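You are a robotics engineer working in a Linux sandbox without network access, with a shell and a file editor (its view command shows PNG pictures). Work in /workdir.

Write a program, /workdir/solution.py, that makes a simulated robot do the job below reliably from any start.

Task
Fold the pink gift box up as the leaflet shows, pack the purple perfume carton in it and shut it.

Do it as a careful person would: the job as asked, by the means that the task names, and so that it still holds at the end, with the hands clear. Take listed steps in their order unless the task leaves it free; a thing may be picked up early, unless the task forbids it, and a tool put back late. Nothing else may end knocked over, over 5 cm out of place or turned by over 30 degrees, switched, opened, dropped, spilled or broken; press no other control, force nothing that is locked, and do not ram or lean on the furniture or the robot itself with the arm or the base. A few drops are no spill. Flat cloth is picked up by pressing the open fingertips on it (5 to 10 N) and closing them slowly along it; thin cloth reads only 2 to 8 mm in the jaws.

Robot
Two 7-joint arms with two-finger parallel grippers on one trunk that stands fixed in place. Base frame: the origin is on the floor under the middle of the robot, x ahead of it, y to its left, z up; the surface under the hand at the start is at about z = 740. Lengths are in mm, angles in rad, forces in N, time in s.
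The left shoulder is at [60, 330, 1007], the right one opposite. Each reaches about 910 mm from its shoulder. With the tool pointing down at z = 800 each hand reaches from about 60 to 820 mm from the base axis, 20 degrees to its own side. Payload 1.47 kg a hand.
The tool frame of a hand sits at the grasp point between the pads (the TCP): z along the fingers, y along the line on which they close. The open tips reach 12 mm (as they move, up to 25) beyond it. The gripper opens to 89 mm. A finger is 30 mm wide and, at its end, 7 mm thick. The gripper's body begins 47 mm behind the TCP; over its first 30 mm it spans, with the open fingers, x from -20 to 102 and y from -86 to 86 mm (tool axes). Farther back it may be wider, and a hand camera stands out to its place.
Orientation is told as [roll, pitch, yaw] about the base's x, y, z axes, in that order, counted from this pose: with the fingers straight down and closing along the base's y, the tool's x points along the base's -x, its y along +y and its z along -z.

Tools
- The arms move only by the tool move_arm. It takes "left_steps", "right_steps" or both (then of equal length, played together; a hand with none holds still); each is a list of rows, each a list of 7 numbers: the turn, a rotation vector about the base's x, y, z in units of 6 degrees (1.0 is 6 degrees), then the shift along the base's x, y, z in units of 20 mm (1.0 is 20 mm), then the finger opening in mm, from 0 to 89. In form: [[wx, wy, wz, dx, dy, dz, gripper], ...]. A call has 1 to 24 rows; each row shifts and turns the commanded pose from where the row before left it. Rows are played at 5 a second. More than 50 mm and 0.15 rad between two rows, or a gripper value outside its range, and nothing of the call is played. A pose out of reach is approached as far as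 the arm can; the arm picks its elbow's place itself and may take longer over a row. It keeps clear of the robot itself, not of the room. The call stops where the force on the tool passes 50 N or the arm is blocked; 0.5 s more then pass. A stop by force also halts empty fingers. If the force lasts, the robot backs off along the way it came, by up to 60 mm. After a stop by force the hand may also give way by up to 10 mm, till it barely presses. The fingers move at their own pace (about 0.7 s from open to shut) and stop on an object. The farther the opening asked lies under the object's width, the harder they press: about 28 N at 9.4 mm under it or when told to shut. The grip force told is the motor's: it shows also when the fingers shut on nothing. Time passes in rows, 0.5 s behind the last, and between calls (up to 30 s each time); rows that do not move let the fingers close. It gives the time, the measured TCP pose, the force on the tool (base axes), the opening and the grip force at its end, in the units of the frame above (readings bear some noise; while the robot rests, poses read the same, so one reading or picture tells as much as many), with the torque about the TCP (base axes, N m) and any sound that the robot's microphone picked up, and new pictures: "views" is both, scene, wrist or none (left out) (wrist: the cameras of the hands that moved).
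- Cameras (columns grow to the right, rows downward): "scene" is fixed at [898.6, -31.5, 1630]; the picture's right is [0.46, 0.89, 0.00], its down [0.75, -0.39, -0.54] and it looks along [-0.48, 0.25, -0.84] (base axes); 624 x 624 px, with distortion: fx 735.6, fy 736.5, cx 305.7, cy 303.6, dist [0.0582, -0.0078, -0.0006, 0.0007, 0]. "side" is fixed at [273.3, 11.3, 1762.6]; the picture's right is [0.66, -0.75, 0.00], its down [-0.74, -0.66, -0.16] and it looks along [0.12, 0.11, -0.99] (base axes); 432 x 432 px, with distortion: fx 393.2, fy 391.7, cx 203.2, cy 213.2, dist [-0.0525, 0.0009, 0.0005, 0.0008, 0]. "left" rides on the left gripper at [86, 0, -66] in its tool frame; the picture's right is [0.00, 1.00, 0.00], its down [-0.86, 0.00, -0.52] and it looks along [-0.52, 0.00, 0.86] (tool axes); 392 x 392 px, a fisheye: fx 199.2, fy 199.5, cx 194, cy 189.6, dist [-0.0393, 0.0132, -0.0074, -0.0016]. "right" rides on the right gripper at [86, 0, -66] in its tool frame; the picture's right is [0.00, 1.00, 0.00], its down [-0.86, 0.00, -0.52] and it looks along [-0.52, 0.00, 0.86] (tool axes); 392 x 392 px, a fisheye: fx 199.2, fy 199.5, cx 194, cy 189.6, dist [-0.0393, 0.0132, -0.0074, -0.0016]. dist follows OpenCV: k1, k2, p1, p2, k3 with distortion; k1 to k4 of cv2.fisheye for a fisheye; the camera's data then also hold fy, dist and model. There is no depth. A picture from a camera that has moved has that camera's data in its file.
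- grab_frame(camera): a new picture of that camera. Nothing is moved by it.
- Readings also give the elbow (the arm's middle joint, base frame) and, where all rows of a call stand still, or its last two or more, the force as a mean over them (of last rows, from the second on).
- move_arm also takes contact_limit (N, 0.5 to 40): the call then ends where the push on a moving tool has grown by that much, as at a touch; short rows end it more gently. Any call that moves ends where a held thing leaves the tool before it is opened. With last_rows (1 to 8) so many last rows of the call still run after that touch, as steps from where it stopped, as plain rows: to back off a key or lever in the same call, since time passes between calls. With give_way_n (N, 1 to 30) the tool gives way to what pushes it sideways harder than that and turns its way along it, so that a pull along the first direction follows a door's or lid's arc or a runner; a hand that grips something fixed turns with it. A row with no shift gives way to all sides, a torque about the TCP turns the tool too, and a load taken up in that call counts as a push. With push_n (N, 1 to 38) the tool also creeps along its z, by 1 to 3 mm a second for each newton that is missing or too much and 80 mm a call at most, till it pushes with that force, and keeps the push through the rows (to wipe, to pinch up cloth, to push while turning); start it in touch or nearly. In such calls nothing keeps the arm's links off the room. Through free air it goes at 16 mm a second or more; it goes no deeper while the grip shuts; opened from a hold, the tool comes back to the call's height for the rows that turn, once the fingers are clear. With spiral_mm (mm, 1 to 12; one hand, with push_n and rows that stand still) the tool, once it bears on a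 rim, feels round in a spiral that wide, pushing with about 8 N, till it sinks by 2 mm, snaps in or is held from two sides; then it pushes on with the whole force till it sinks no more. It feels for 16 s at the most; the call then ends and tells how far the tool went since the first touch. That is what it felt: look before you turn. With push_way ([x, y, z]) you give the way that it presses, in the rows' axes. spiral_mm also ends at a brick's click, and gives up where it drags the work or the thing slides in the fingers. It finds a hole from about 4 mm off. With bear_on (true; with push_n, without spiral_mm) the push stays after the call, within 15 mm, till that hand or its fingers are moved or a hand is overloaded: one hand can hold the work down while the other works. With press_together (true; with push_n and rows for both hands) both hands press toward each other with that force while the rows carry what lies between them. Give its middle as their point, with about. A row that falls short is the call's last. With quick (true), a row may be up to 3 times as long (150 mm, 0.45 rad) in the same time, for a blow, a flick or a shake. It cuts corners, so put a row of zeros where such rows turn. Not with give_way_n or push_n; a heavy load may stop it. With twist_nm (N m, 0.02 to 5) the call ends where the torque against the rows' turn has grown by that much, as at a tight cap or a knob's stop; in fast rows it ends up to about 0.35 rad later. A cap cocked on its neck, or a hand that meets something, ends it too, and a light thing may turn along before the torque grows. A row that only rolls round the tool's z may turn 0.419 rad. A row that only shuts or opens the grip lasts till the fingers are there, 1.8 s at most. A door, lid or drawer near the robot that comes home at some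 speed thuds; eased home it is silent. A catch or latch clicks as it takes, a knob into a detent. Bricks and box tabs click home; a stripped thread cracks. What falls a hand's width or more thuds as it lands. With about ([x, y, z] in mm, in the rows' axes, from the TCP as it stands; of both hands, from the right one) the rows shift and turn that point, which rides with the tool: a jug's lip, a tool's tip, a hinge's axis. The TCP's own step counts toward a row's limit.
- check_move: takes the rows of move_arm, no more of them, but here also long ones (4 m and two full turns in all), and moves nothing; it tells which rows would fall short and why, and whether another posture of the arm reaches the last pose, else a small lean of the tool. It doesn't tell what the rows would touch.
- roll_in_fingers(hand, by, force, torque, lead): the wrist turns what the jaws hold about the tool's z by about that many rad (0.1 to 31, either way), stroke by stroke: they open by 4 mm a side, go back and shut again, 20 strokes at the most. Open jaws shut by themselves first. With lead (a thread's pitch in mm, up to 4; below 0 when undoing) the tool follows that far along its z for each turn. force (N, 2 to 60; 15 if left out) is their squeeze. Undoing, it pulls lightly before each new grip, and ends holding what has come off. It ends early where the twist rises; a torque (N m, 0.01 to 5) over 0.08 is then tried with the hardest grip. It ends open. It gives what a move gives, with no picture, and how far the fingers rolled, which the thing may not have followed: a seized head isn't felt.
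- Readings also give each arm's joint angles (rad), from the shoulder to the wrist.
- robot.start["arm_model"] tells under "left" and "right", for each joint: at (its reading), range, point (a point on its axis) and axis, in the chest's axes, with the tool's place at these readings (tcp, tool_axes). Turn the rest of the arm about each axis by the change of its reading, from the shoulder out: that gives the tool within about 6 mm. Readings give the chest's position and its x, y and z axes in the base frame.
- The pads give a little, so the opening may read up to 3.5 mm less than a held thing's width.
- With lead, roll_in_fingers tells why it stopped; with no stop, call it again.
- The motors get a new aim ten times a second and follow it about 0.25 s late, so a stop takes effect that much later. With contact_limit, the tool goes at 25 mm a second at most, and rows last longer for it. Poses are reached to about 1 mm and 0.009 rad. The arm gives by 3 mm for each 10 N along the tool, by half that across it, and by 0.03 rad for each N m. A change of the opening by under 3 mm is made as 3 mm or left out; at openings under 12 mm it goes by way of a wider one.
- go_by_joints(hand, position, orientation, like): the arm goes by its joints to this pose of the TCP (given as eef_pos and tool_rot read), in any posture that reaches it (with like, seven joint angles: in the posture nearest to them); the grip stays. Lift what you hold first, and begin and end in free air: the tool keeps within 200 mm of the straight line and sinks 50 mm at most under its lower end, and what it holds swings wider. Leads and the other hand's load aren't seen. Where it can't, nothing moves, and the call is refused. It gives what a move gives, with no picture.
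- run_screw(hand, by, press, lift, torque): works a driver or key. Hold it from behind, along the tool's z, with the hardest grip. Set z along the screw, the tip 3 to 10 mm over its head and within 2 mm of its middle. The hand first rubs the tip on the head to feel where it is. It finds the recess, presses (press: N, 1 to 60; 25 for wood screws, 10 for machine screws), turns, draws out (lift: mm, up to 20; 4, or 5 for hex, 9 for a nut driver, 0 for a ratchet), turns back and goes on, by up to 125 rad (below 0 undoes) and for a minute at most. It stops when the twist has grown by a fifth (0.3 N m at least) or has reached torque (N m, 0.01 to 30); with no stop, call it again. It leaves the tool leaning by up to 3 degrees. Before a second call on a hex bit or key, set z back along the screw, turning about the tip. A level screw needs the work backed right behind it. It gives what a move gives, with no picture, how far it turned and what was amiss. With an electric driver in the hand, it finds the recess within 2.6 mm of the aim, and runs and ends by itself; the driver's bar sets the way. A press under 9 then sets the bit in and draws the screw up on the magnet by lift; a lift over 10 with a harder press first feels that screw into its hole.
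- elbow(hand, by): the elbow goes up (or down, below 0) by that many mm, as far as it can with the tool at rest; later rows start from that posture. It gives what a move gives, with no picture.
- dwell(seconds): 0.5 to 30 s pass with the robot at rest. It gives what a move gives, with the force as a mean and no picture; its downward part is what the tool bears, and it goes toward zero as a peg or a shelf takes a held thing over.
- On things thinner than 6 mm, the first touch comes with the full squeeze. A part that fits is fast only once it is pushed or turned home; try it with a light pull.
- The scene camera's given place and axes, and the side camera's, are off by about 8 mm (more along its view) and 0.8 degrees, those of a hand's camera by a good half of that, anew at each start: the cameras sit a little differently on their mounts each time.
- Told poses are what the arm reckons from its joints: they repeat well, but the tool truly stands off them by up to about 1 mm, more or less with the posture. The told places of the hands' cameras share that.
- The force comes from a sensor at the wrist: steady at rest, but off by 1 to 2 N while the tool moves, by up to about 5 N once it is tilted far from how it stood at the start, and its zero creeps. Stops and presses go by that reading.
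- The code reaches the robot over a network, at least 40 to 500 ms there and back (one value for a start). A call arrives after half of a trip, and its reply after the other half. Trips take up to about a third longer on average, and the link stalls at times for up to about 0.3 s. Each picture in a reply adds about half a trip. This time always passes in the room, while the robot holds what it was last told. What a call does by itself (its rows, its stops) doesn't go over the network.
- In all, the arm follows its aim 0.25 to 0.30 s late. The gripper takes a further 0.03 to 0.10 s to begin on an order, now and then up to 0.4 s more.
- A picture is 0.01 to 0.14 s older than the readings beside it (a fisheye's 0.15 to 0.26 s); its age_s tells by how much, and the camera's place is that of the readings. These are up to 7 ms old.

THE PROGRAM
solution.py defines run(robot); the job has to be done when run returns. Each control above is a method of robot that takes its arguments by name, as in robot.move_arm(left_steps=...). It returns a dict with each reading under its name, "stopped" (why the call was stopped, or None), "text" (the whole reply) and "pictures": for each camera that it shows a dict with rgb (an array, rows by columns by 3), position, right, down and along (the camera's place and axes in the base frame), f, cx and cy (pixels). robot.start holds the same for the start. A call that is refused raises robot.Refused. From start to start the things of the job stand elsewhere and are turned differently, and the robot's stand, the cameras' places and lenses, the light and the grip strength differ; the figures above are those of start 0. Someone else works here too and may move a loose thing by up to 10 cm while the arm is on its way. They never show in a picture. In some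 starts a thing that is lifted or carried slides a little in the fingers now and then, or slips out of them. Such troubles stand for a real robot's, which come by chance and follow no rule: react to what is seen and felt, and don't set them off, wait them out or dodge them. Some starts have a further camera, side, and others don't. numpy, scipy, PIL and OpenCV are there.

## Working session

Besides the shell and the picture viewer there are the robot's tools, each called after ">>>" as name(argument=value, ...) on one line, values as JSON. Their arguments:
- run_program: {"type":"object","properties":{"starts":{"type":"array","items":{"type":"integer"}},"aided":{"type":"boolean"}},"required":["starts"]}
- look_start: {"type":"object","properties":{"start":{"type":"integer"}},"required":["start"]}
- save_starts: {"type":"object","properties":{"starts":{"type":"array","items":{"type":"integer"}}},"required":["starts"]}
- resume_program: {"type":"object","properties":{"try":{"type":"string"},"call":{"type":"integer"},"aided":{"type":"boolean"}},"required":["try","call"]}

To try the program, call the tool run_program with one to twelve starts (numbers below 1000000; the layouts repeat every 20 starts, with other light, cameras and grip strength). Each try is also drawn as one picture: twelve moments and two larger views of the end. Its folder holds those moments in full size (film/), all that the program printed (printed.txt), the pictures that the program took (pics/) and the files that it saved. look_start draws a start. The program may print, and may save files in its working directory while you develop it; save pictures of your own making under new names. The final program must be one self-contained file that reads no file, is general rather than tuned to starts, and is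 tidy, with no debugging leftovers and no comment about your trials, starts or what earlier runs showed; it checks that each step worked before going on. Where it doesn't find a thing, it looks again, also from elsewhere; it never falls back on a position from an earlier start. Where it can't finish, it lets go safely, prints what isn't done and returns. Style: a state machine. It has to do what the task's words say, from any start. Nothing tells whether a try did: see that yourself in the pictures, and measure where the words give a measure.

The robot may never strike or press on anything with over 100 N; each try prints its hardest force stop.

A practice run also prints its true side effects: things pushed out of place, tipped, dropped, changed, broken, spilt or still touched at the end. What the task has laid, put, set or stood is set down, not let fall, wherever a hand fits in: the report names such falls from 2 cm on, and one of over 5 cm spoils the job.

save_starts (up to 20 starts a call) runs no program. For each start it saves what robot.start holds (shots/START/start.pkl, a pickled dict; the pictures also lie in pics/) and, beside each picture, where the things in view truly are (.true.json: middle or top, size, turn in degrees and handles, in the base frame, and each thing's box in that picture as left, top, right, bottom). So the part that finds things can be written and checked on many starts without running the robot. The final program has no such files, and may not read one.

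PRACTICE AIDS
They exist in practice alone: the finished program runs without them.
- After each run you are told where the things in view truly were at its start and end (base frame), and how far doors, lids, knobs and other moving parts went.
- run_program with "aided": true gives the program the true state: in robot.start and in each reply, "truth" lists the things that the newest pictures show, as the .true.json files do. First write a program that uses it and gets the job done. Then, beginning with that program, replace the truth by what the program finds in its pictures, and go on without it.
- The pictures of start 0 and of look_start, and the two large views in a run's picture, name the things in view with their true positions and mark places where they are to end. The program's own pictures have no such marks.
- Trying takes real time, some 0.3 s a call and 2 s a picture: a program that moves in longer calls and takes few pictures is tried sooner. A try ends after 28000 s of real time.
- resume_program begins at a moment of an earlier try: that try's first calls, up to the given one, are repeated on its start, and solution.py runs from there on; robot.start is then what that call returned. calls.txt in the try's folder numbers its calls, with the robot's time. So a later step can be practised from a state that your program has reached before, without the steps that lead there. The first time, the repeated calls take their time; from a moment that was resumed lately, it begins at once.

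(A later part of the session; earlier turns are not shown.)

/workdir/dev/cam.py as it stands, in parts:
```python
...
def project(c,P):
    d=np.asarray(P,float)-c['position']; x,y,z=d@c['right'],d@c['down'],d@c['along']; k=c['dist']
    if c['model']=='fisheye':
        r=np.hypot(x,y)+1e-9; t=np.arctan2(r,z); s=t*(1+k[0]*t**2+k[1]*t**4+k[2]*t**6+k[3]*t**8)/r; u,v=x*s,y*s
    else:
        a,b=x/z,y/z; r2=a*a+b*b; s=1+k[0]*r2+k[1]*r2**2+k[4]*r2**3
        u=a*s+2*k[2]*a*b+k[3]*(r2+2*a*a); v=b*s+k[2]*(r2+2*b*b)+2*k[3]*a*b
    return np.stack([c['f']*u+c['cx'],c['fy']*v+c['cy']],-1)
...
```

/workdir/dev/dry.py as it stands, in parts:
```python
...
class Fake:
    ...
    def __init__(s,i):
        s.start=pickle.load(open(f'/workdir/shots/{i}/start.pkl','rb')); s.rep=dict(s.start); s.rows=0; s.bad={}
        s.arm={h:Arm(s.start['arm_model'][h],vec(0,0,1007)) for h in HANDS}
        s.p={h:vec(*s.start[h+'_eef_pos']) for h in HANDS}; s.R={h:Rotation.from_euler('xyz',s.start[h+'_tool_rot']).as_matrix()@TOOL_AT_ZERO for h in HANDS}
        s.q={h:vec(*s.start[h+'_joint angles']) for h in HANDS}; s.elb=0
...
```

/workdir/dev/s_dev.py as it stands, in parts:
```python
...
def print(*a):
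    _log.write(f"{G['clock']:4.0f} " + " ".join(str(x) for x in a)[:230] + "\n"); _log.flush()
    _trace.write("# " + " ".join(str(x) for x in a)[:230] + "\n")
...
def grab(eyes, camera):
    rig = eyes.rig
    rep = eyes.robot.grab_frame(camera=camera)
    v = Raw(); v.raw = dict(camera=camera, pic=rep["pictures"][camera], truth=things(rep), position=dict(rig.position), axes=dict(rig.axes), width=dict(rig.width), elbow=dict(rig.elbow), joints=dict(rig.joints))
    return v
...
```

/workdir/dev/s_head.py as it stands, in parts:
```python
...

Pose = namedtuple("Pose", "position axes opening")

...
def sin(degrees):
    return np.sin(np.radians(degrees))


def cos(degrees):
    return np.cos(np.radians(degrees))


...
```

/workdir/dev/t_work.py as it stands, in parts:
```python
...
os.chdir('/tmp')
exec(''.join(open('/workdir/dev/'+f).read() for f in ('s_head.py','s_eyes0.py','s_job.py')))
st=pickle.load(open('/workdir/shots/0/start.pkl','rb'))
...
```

```bash
cd /workdir; cp dev/s_job.py dev/s_job_064.py; cp dev/s_head.py dev/s_head_064.py; for s in 15 7 18 14; do echo "-- $s"; grep -v "look c\|== \|held thing\|carton (" runs/064_start$s/log.txt | cut -c1-130; grep -c "look c" runs/064_start$s/log.txt; done; grep -c "roll" runs/064_start15/trace.txt; grep -c "roll/glide" runs/064_start*/trace.txt; python3 - <<'E'
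import re,glob,numpy as np
for f in sorted(glob.glob('/workdir/runs/064_*/trace.txt')):
    mx={}
    for l in open(f):
        m=re.match(r"c(\d+) \S+ (\S+) (\w) \[.*?\] F\[(.*?)\] w\S+ q\[(.*?)\] \| o \[.*?\] F\[(.*?)\]",l)
        if not m: continue
        F=np.linalg.norm(np.array(m[4].split(),float)); O=np.linalg.norm(np.array(m[6].split(),float))
        if max(F,O)>36: mx[m[2].split('/')[-1]]=(m[1],round(F),round(O))
    print(f[-18:-10],mx)
E
ls -la runs/064_start15 | head -12; du -sh runs
```

```text
-- 15
 534    heard: click, click
 658    heard: click, click
 861 Done: the box is folded up, packed and shut.
34
-- 7
 679    heard: click, click
 834    heard: click, click
1076 Done: the box is folded up, packed and shut.
35
-- 18
 577    heard: click, click
 708    heard: click, click
 906 Done: the box is folded up, packed and shut.
35
-- 14
 534    heard: click, click
 658    heard: click, click
 868 Done: the box is folded up, packed and shut.
34
92
runs/064_start14/trace.txt:0
runs/064_start15/trace.txt:0
runs/064_start18/trace.txt:0
runs/064_start7/trace.txt:0
_start14 {}
_start15 {'push': ('67', 16, 37), 'roll': ('63', 1, 37), 'glide': ('64', 0, 36), 'peel': ('69', 10, 36)}
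_start18 {'peel': ('87', 3, 36)}
4_start7 {'glide': ('87', 1, 36)}
total 42364
drwxr-xr-x  4 agent agent     4096 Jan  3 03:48 .
drwxr-xr-x 75 agent agent     4096 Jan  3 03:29 ..
-rw-r--r--  1 agent agent    10554 Jan  1  1970 calls.txt
drwxr-xr-x  2 agent agent     4096 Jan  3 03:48 film
-rw-r--r--  1 agent agent  1047231 Jan  1  1970 film.png
-rw-r--r--  1 agent agent     3008 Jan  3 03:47 log.txt
-rw-r--r--  1 agent agent 42152548 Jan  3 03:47 looks.pkl
drwxr-xr-x  2 agent agent    12288 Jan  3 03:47 pics
-rw-r--r--  1 agent agent        0 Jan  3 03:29 printed.txt
-rw-r--r--  1 agent agent    64859 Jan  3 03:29 solution.py
-rw-r--r--  1 agent agent    60375 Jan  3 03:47 trace.txt
1012M	runs
```

```bash
cd /workdir && cat > dev/looks.py <<'E'
import pickle, glob, numpy as np, cv2
def load(run):
    out=[]
    with open(f'/workdir/runs/{run}/looks.pkl','rb') as f:
        while True:
            try: out.append(pickle.load(f))
            except EOFError: break
    return out
def montage(ims,cols,name,scale=1):
    ims=[cv2.resize(i,None,fx=scale,fy=scale,interpolation=cv2.INTER_AREA if scale<1 else cv2.INTER_CUBIC) if scale!=1 else i for i in ims]
    ims+= [np.zeros_like(ims[0])]*(-len(ims)%cols)
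    cv2.imwrite(name,np.vstack([np.hstack(ims[i:i+cols]) for i in range(0,len(ims),cols)])[...,::-1])
E
python3 - <<'E'
import sys; sys.path.insert(0,'/workdir/dev')
from looks import *
L=load('064_start14')
print(' '.join(f"{i}:{l['kind'][:3]}/{l['state'].replace('the ','').replace('fold ','')[:10].replace(' ','_')}" for i,l in enumerate(L)))
ims=[]
B=[(i,l) for i,l in enumerate(L) if l['kind']=='box']
for i,l in B[1:19]:
    for v in l['views']:
        im=v['pic']['rgb'].copy(); cv2.putText(im,str(i),(5,25),0,0.9,(255,255,0),2); ims.append(im)
montage(ims,6,'/tmp/m.png',0.66)
E
```

```text
0:bla/find_thing 1:cal/find_thing 2:box/find_thing 3:car/find_thing 4:car/clear_cart 5:car/clear_cart 6:box/clear_cart 7:car/clear_cart 8:box/crease_bac 9:box/crease_bac 10:box/raise_lid 11:box/raise_lid 12:box/move_to_wo 13:box/move_to_wo 14:box/back_wall 15:box/back_wall 16:box/front_wall 17:box/front_wall 18:box/front_wall 19:box/right_ears 20:box/right_ears 21:box/left_ears 22:box/left_ears 23:box/left_side 24:box/left_side 25:box/left_side 26:box/left_side 27:box/right_side 28:box/right_side 29:box/right_side 30:box/right_side 31:box/right_wing 32:box/right_wing 33:box/left_wing 34:box/left_wing 35:box/tuck_flap 36:box/tuck_flap 37:car/pack_carto 38:car/pack_carto 39:box/pack_carto 40:box/pack_carto 41:car/pack_carto 42:box/shut_lid
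```

View /tmp/m.png

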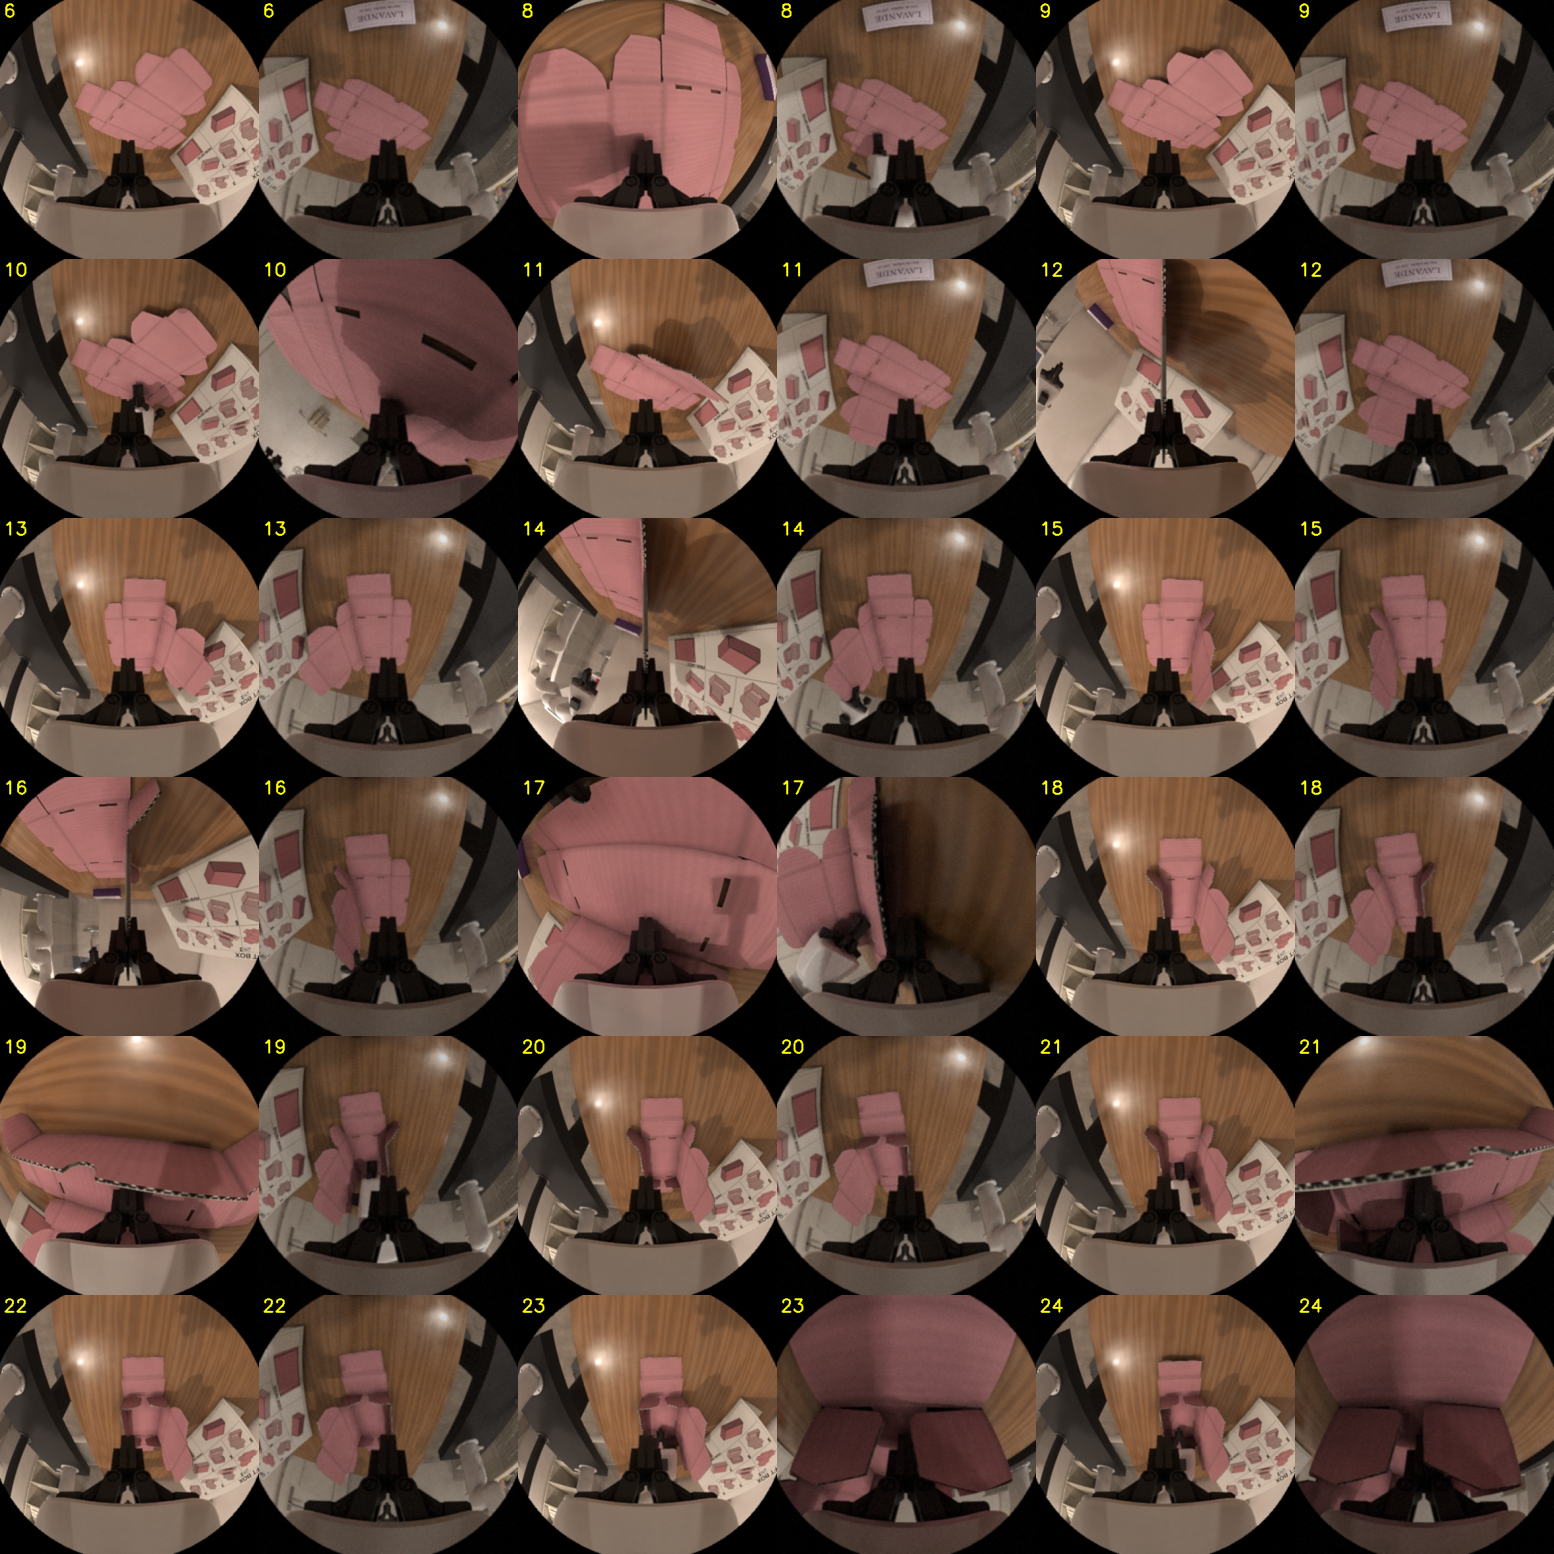

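```bash
cd /workdir && python3 - <<'E'
import sys; sys.path.insert(0,'/workdir/dev')
from looks import *
L=load('064_start14')
ims=[]
for i in (24,25,26,28,30,32,34,36,40,42):
    for v in L[i]['views']:
        im=v['pic']['rgb'].copy(); h=v['camera']
        if v['position'][h][2]>940: im=cv2.resize(im[80:300,90:310],(392,392),interpolation=cv2.INTER_CUBIC)
        im=np.clip(im*(150/np.percentile(im,90)),0,255).astype(np.uint8)
        cv2.putText(im,str(i),(5,25),0,0.9,(255,255,0),2); ims.append(im)
montage(ims,4,'/tmp/m.png',0.85)
E
```

```text
(no output)
```

View /tmp/m.png

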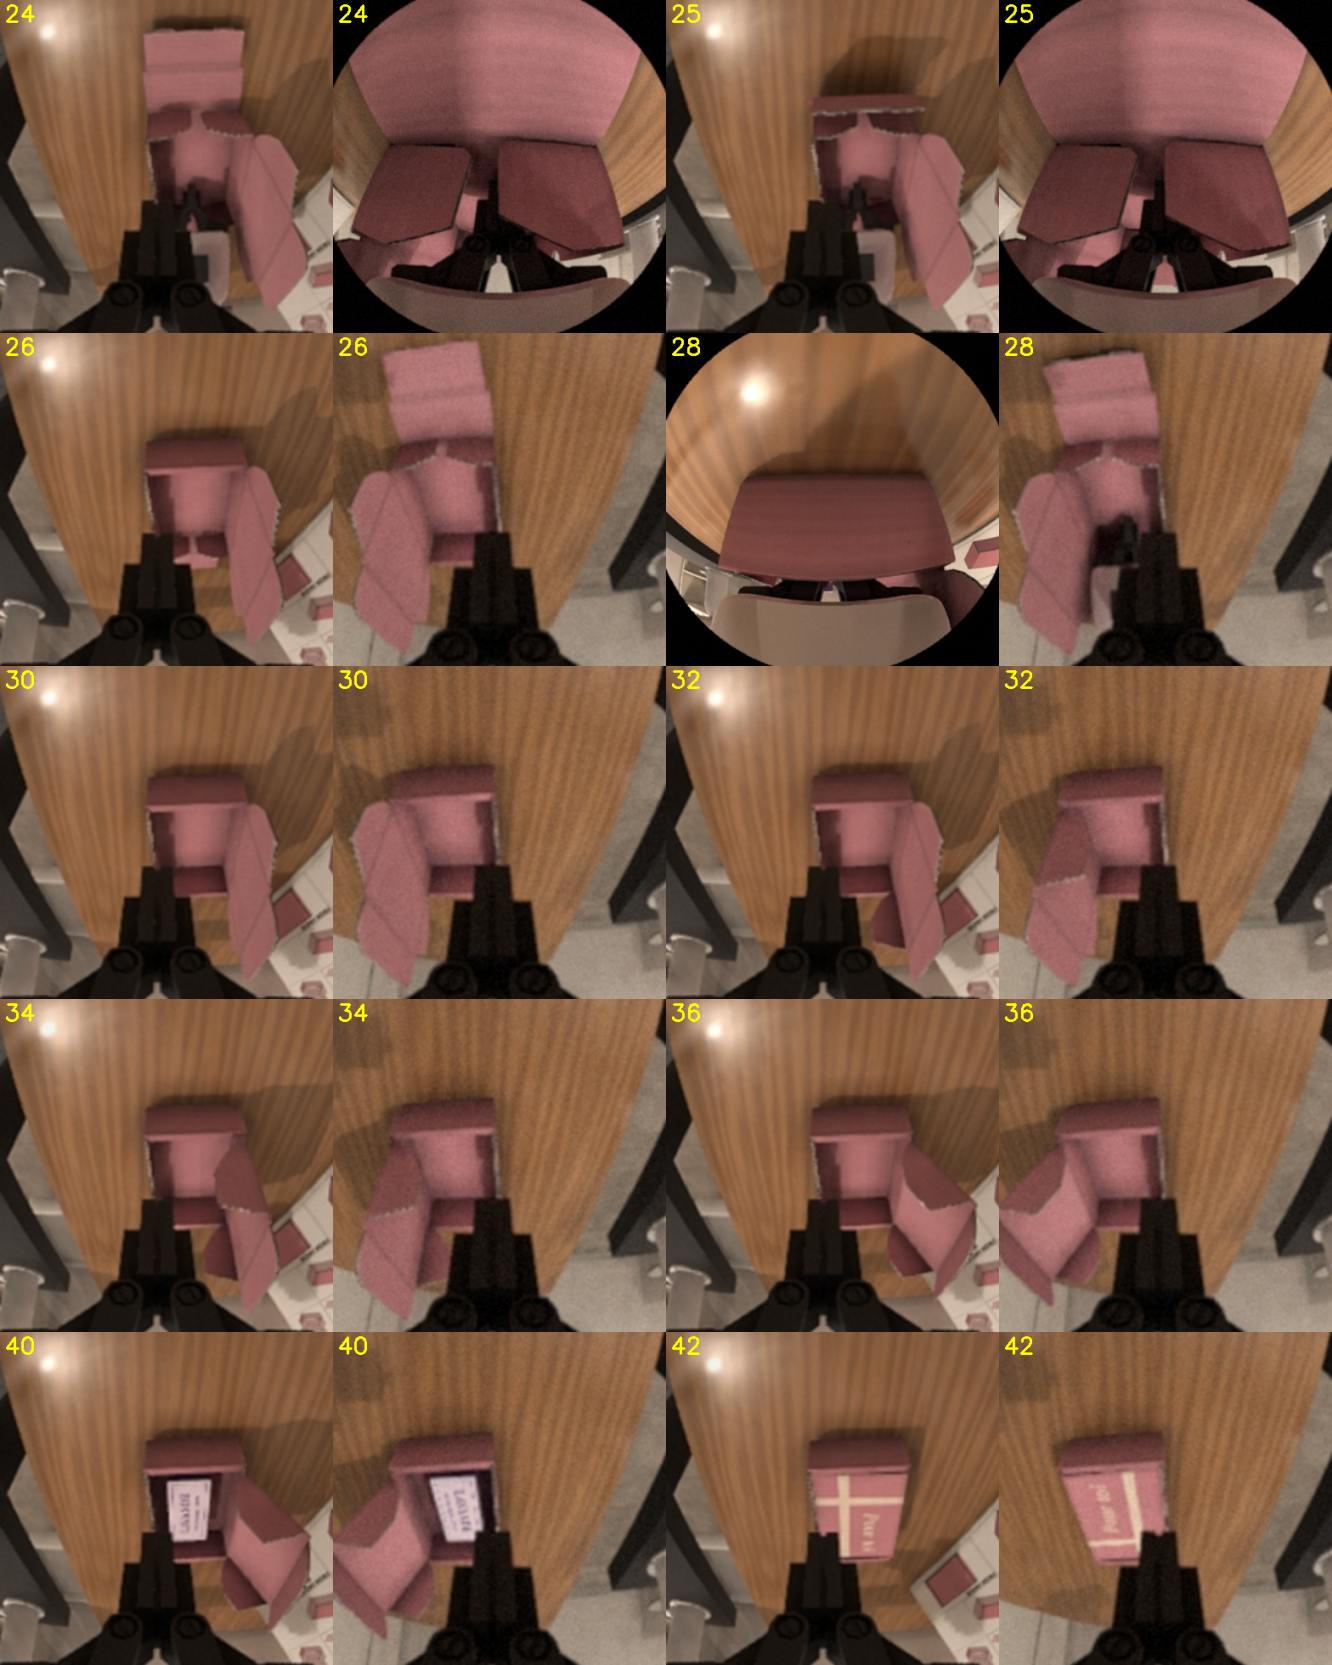

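```bash
cd /workdir && cat dev/cam.py | cut -c1-160; python3 - <<'E'
import sys; sys.path.insert(0,'/workdir/dev')
from looks import *
from cam import *
import glob,os
np.set_printoptions(precision=2,suppress=True,linewidth=160)
def at(pic,P):
    uv=project(pic,np.array(P,float)); uv=uv[0] if isinstance(uv,tuple) else uv
    uv=np.round(uv).astype(int); ok=(uv>2).all(1)&(uv<389).all(1)
    return pic['rgb'][uv[ok,1],uv[ok,0]].astype(float)
def ch(c): 
    c=np.median(c,0); return f"{c.round().astype(int)} r{np.log(c[0]/c[1]):.2f} b{np.log(c[2]/c[1]):.2f}"
rng=np.random.default_rng(0)
for run in sorted(glob.glob('/workdir/runs/06[34]*')):
    L=load(os.path.basename(run)); l=L[2]; T=l['truth']; b=T['pink gift box']
    for v in l['views']:
        P=np.c_[rng.uniform(-45,45,(200,2))+b['centre'][:2],np.full(200,743)]
        a=rng.uniform(0,6.3,300); W=np.c_[np.c_[np.cos(a),np.sin(a)]*260+b['centre'][:2],np.full(300,740)]
        s=f"{run[-11:]} {v['camera'][0]} pink {ch(at(v['pic'],P))} wood {ch(at(v['pic'],W))} body {ch(v['pic']['rgb'][340:360,150:240].reshape(-1,3).astype(float))}"
        if v['camera']=='right':
            lc=[x for x in L if x['kind']=='carton'][2 if sum(x['kind']=='carton' for x in L[:8])>3 else 0]; c=lc['truth']['purple perfume carton']
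            s+=" top "+ch(at(lc['views'][1]['pic'],np.c_[rng.uniform(-17,17,(200,2))+c['centre'][:2],np.full(200,776)]))
        print(s)
E
```

```text
import numpy as np, cv2, json, pickle
def load(path):
    c=json.load(open(path[:-4]+'.json')); c={k:(np.array(v) if isinstance(v,list) else v) for k,v in c.items()}
    c['rgb']=cv2.imread(path)[:,:,::-1].copy(); return c
def project(c,P):
    d=np.asarray(P,float)-c['position']; x,y,z=d@c['right'],d@c['down'],d@c['along']; k=c['dist']
    if c['model']=='fisheye':
        r=np.hypot(x,y)+1e-9; t=np.arctan2(r,z); s=t*(1+k[0]*t**2+k[1]*t**4+k[2]*t**6+k[3]*t**8)/r; u,v=x*s,y*s
    else:
        a,b=x/z,y/z; r2=a*a+b*b; s=1+k[0]*r2+k[1]*r2**2+k[4]*r2**3
        u=a*s+2*k[2]*a*b+k[3]*(r2+2*a*a); v=b*s+k[2]*(r2+2*b*b)+2*k[3]*a*b
    return np.stack([c['f']*u+c['cx'],c['fy']*v+c['cy']],-1)
def topview(c,xr,yr,step,z=741.5):
    xs=np.arange(xr[1],xr[0],-step); ys=np.arange(yr[1],yr[0],-step)
    P=np.stack([*np.meshgrid(xs,ys,indexing='ij'),np.full((len(xs),len(ys)),z)],-1)
    uv=project(c,P).astype(np.float32)
    return cv2.remap(c['rgb'],uv[...,0],uv[...,1],cv2.INTER_LINEAR)Traceback (most recent call last):
  File "<stdin>", line 14, in <module>
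  File "/workdir/dev/cam.py", line 3, in load
    c=json.load(open(path[:-4]+'.json')); c={k:(np.array(v) if isinstance(v,list) else v) for k,v in c.items()}
                ~~~~^^^^^^^^^^^^^^^^^^^
FileNotFoundError: [Errno 2] No such file or directory: '063_st.json'
```

```bash
cd /workdir && python3 - <<'E'
import sys; sys.path.insert(0,'/workdir/dev')
from cam import project
from looks import *
import glob,os
np.set_printoptions(precision=2,suppress=True,linewidth=160)
def at(pic,P):
    uv=project({k:(np.array(v) if isinstance(v,list) else v) for k,v in pic.items()},np.array(P,float))
    uv=np.round(uv).astype(int); ok=(uv>2).all(1)&(uv<389).all(1)
    return pic['rgb'][uv[ok,1],uv[ok,0]].astype(float)
def ch(c): 
    c=np.median(c,0); return f"{c[1]:3.0f} r{np.log(c[0]/c[1]):5.2f} b{np.log(c[2]/c[1]):5.2f}"
rng=np.random.default_rng(0)
for run in sorted(glob.glob('/workdir/runs/06[34]*')):
    L=load(os.path.basename(run)); l=L[2]; T=l['truth']; b=T['pink gift box']
    for v in l['views']:
        P=np.c_[rng.uniform(-45,45,(200,2))+b['centre'][:2],np.full(200,743)]
        a=rng.uniform(0,6.3,300); W=np.c_[np.c_[np.cos(a),np.sin(a)]*260+b['centre'][:2],np.full(300,740)]
        s=f"{run[-7:]} {v['camera'][0]} pink {ch(at(v['pic'],P))} wood {ch(at(v['pic'],W))} body {ch(v['pic']['rgb'][340:360,150:240].reshape(-1,3).astype(float))}"
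        if v['camera']=='right':
            lc=[x for x in L if x['kind']=='carton'][2 if sum(x['kind']=='carton' for x in L[:8])>3 else 0]; c=lc['truth']['purple perfume carton']
            s+=" top "+ch(at(lc['views'][1]['pic'],np.c_[rng.uniform(-17,17,(200,2))+c['centre'][:2],np.full(200,776)]))
        print(s)
E
```

```text
_start0 l pink 139 r 0.43 b-0.07 wood  88 r 0.41 b-0.46 body 133 r 0.15 b-0.17
_start0 r pink 141 r 0.38 b-0.06 wood  86 r 0.37 b-0.42 body 143 r 0.09 b-0.11 top 214 r 0.11 b-0.03
_start1 l pink 136 r 0.38 b 0.02 wood  96 r 0.32 b-0.30 body 176 r 0.07 b-0.03
_start1 r pink 125 r 0.40 b 0.01 wood  91 r 0.38 b-0.35 body 152 r 0.09 b-0.05 top 230 r 0.07 b 0.01
start12 l pink 131 r 0.40 b-0.03 wood  93 r 0.36 b-0.39 body 165 r 0.11 b-0.10
start12 r pink 144 r 0.34 b 0.02 wood 109 r 0.21 b-0.24 body  89 r 0.15 b-0.08 top 200 r 0.06 b 0.04
_start3 l pink 156 r 0.39 b-0.06 wood 103 r 0.31 b-0.39 body 154 r 0.11 b-0.13
_start3 r pink 203 r 0.23 b-0.06 wood 148 r 0.29 b-0.38 body 196 r 0.10 b-0.12 top 255 r 0.00 b 0.00
start14 l pink 125 r 0.42 b-0.04 wood  94 r 0.34 b-0.38 body 111 r 0.17 b-0.16
start14 r pink 107 r 0.40 b-0.02 wood  84 r 0.29 b-0.27 body  65 r 0.23 b-0.15 top 228 r 0.02 b-0.00
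start15 l pink 144 r 0.33 b 0.05 wood  97 r 0.30 b-0.28 body 132 r 0.09 b-0.05
start15 r pink 141 r 0.34 b 0.03 wood  99 r 0.30 b-0.29 body  96 r 0.14 b-0.09 top 166 r 0.10 b 0.04
start18 l pink 116 r 0.39 b-0.04 wood  79 r 0.38 b-0.42 body  95 r 0.16 b-0.15
start18 r pink 136 r 0.34 b 0.00 wood  93 r 0.30 b-0.41 body  99 r 0.12 b-0.13 top 172 r 0.08 b 0.04
_start7 l pink 117 r 0.44 b-0.06 wood  80 r 0.36 b-0.42 body  97 r 0.20 b-0.18
_start7 r pink 135 r 0.40 b-0.02 wood  96 r 0.30 b-0.37 body 101 r 0.16 b-0.13 top 178 r 0.13 b 0.01
```

```bash
cd /workdir && cat > /tmp/f.py <<'E'
import sys; sys.path.insert(0,'/workdir/dev')
from looks import *
import pickle
def feats(rgb,white=None):
    c=rgb.astype(np.float32)
    c[...,0]=np.where((c[...,0]>251)&(c[...,1]<222),np.maximum(1.42*c[...,1],c[...,0]),c[...,0])
    w=np.median(c[340:360,150:240].reshape(-1,3),0) if white is None else white
    c=cv2.GaussianBlur(c,(0,0),0.7)
    s=0.43*c[...,0]+0.57*c[...,2]-c[...,1]
    p=s/(c.mean(-1)+6)
    q=np.log((c[...,2]+4)/(c[...,0]+4))-np.log(w[2]/w[0])
    return p,q
ims=[]
G=[]
for i in range(20):
    st=pickle.load(open(f'/workdir/shots/{i}/start.pkl','rb'))
    for h in('left','right'):
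        rgb=st['pictures'][h]['rgb']; p,q=feats(rgb); m=(p>0.1)&(rgb.max(-1)>50)
        G.append((int(np.median(rgb[...,1][m])),i,h))
G.sort(); print(G[:4],G[-5:])
sel=[load('063_start3')[6]['views'][1]['pic']['rgb'],load('064_start14')[36]['views'][1]['pic']['rgb'],load('064_start7')[-3]['views'][0]['pic']['rgb']]
for g,i,h in (G[0],G[-1]): sel.append(pickle.load(open(f'/workdir/shots/{i}/start.pkl','rb'))['pictures'][h]['rgb'])
g3=lambda a:np.repeat(np.clip(a,0,255).astype(np.uint8)[...,None],3,-1)
F=[feats(r) for r in sel]
montage(sel+[g3(60+f[0]*900) for f in F]+[g3(100+f[1]*500) for f in F],5,'/tmp/m.png',0.75)
E
python3 /tmp/f.py
```

```text
numpy/_core/fromnumeric.py:3860: RuntimeWarning: Mean of empty slice.
  return _methods._mean(a, axis=axis, dtype=dtype,
numpy/_core/_methods.py:144: RuntimeWarning: invalid value encountered in scalar divide
  ret = ret.dtype.type(ret / rcount)
Traceback (most recent call last):
  File "/tmp/f.py", line 19, in <module>
    G.append((int(np.median(rgb[...,1][m])),i,h))
              ~~~^^^^^^^^^^^^^^^^^^^^^^^^^^
ValueError: cannot convert float NaN to integer
```

View /tmp/m.png

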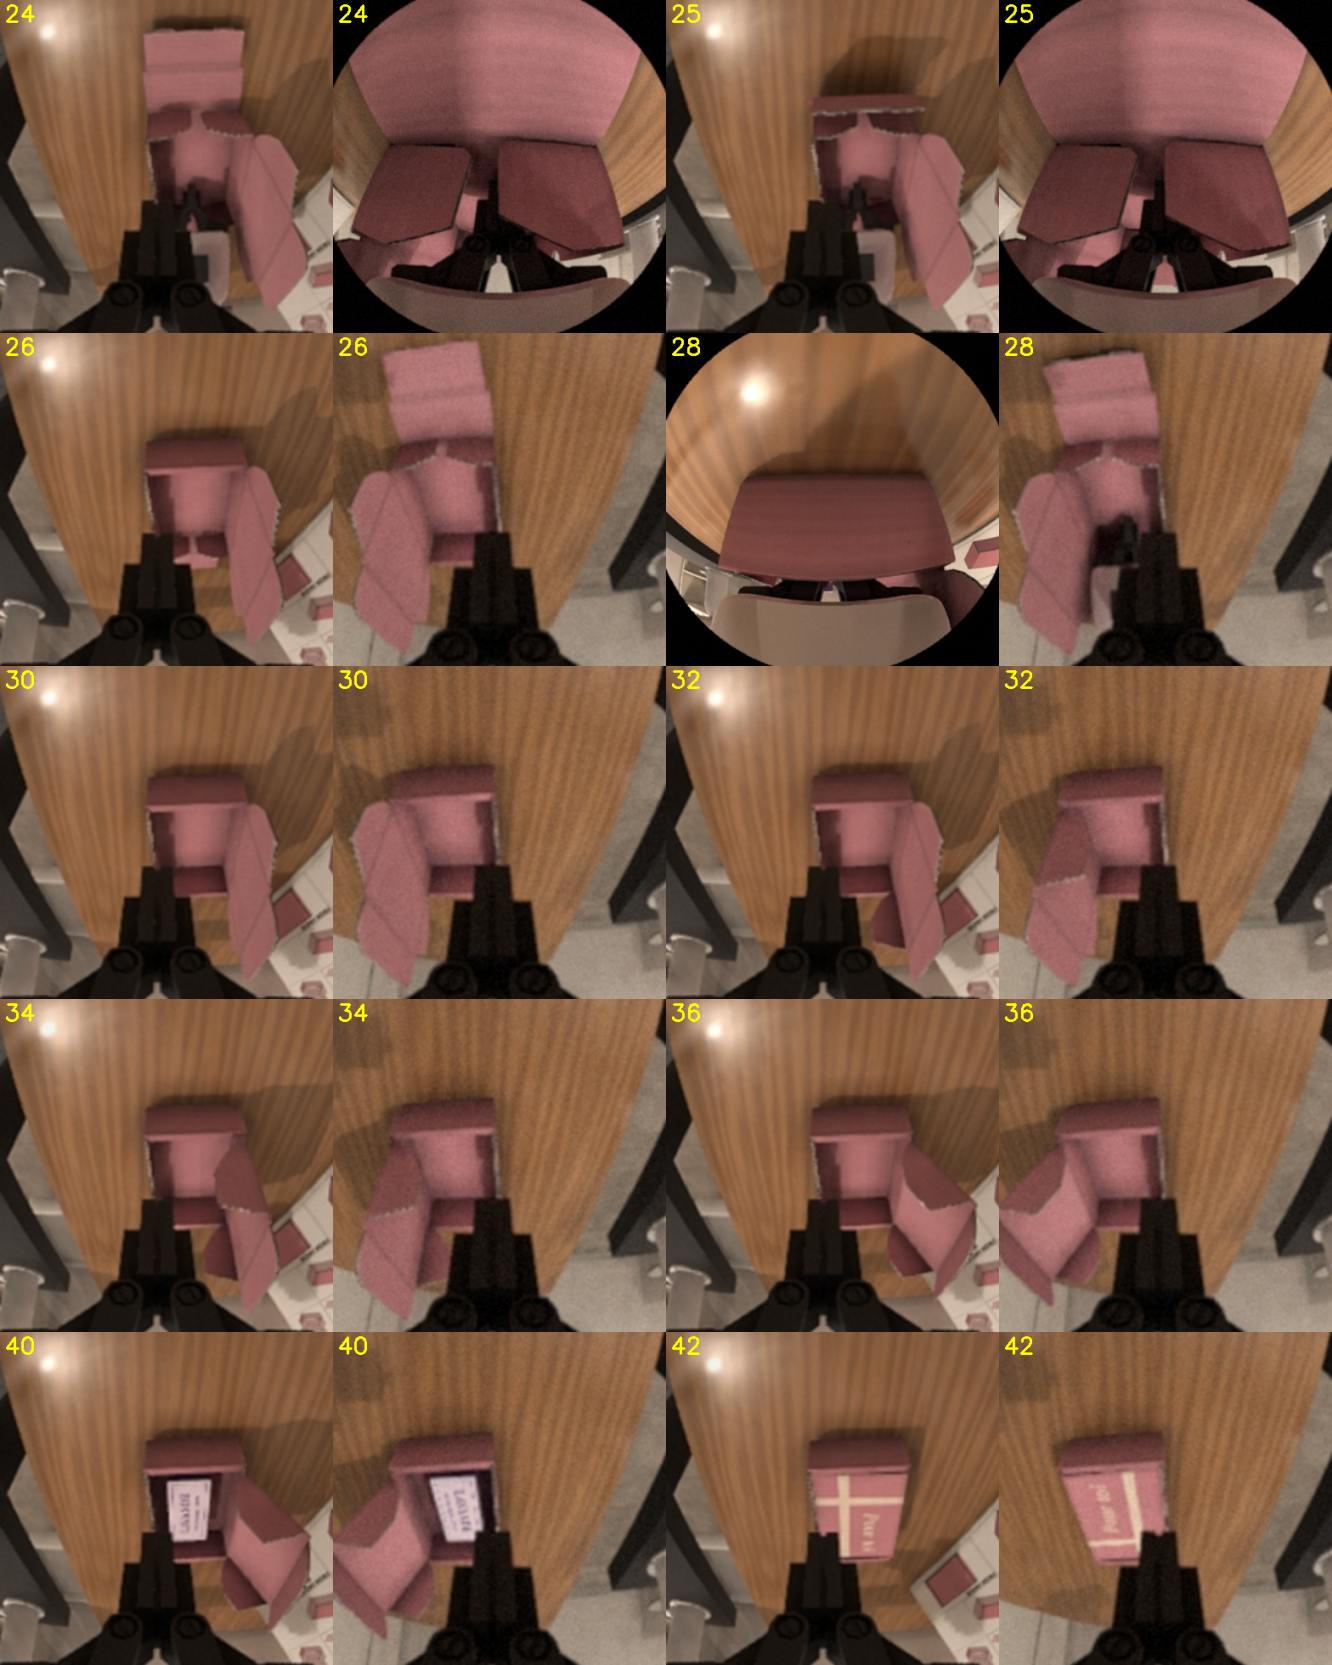

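```bash
cd /workdir && sed -i 's/        G.append((int/        if m.sum()>500: G.append((int/' /tmp/f.py && python3 /tmp/f.py && echo ok
```

```text
[(95, 14, 'right'), (101, 2, 'left'), (104, 6, 'left'), (105, 2, 'right')] [(148, 0, 'right'), (148, 8, 'left'), (149, 3, 'left'), (160, 15, 'left'), (200, 3, 'right')]
ok
```

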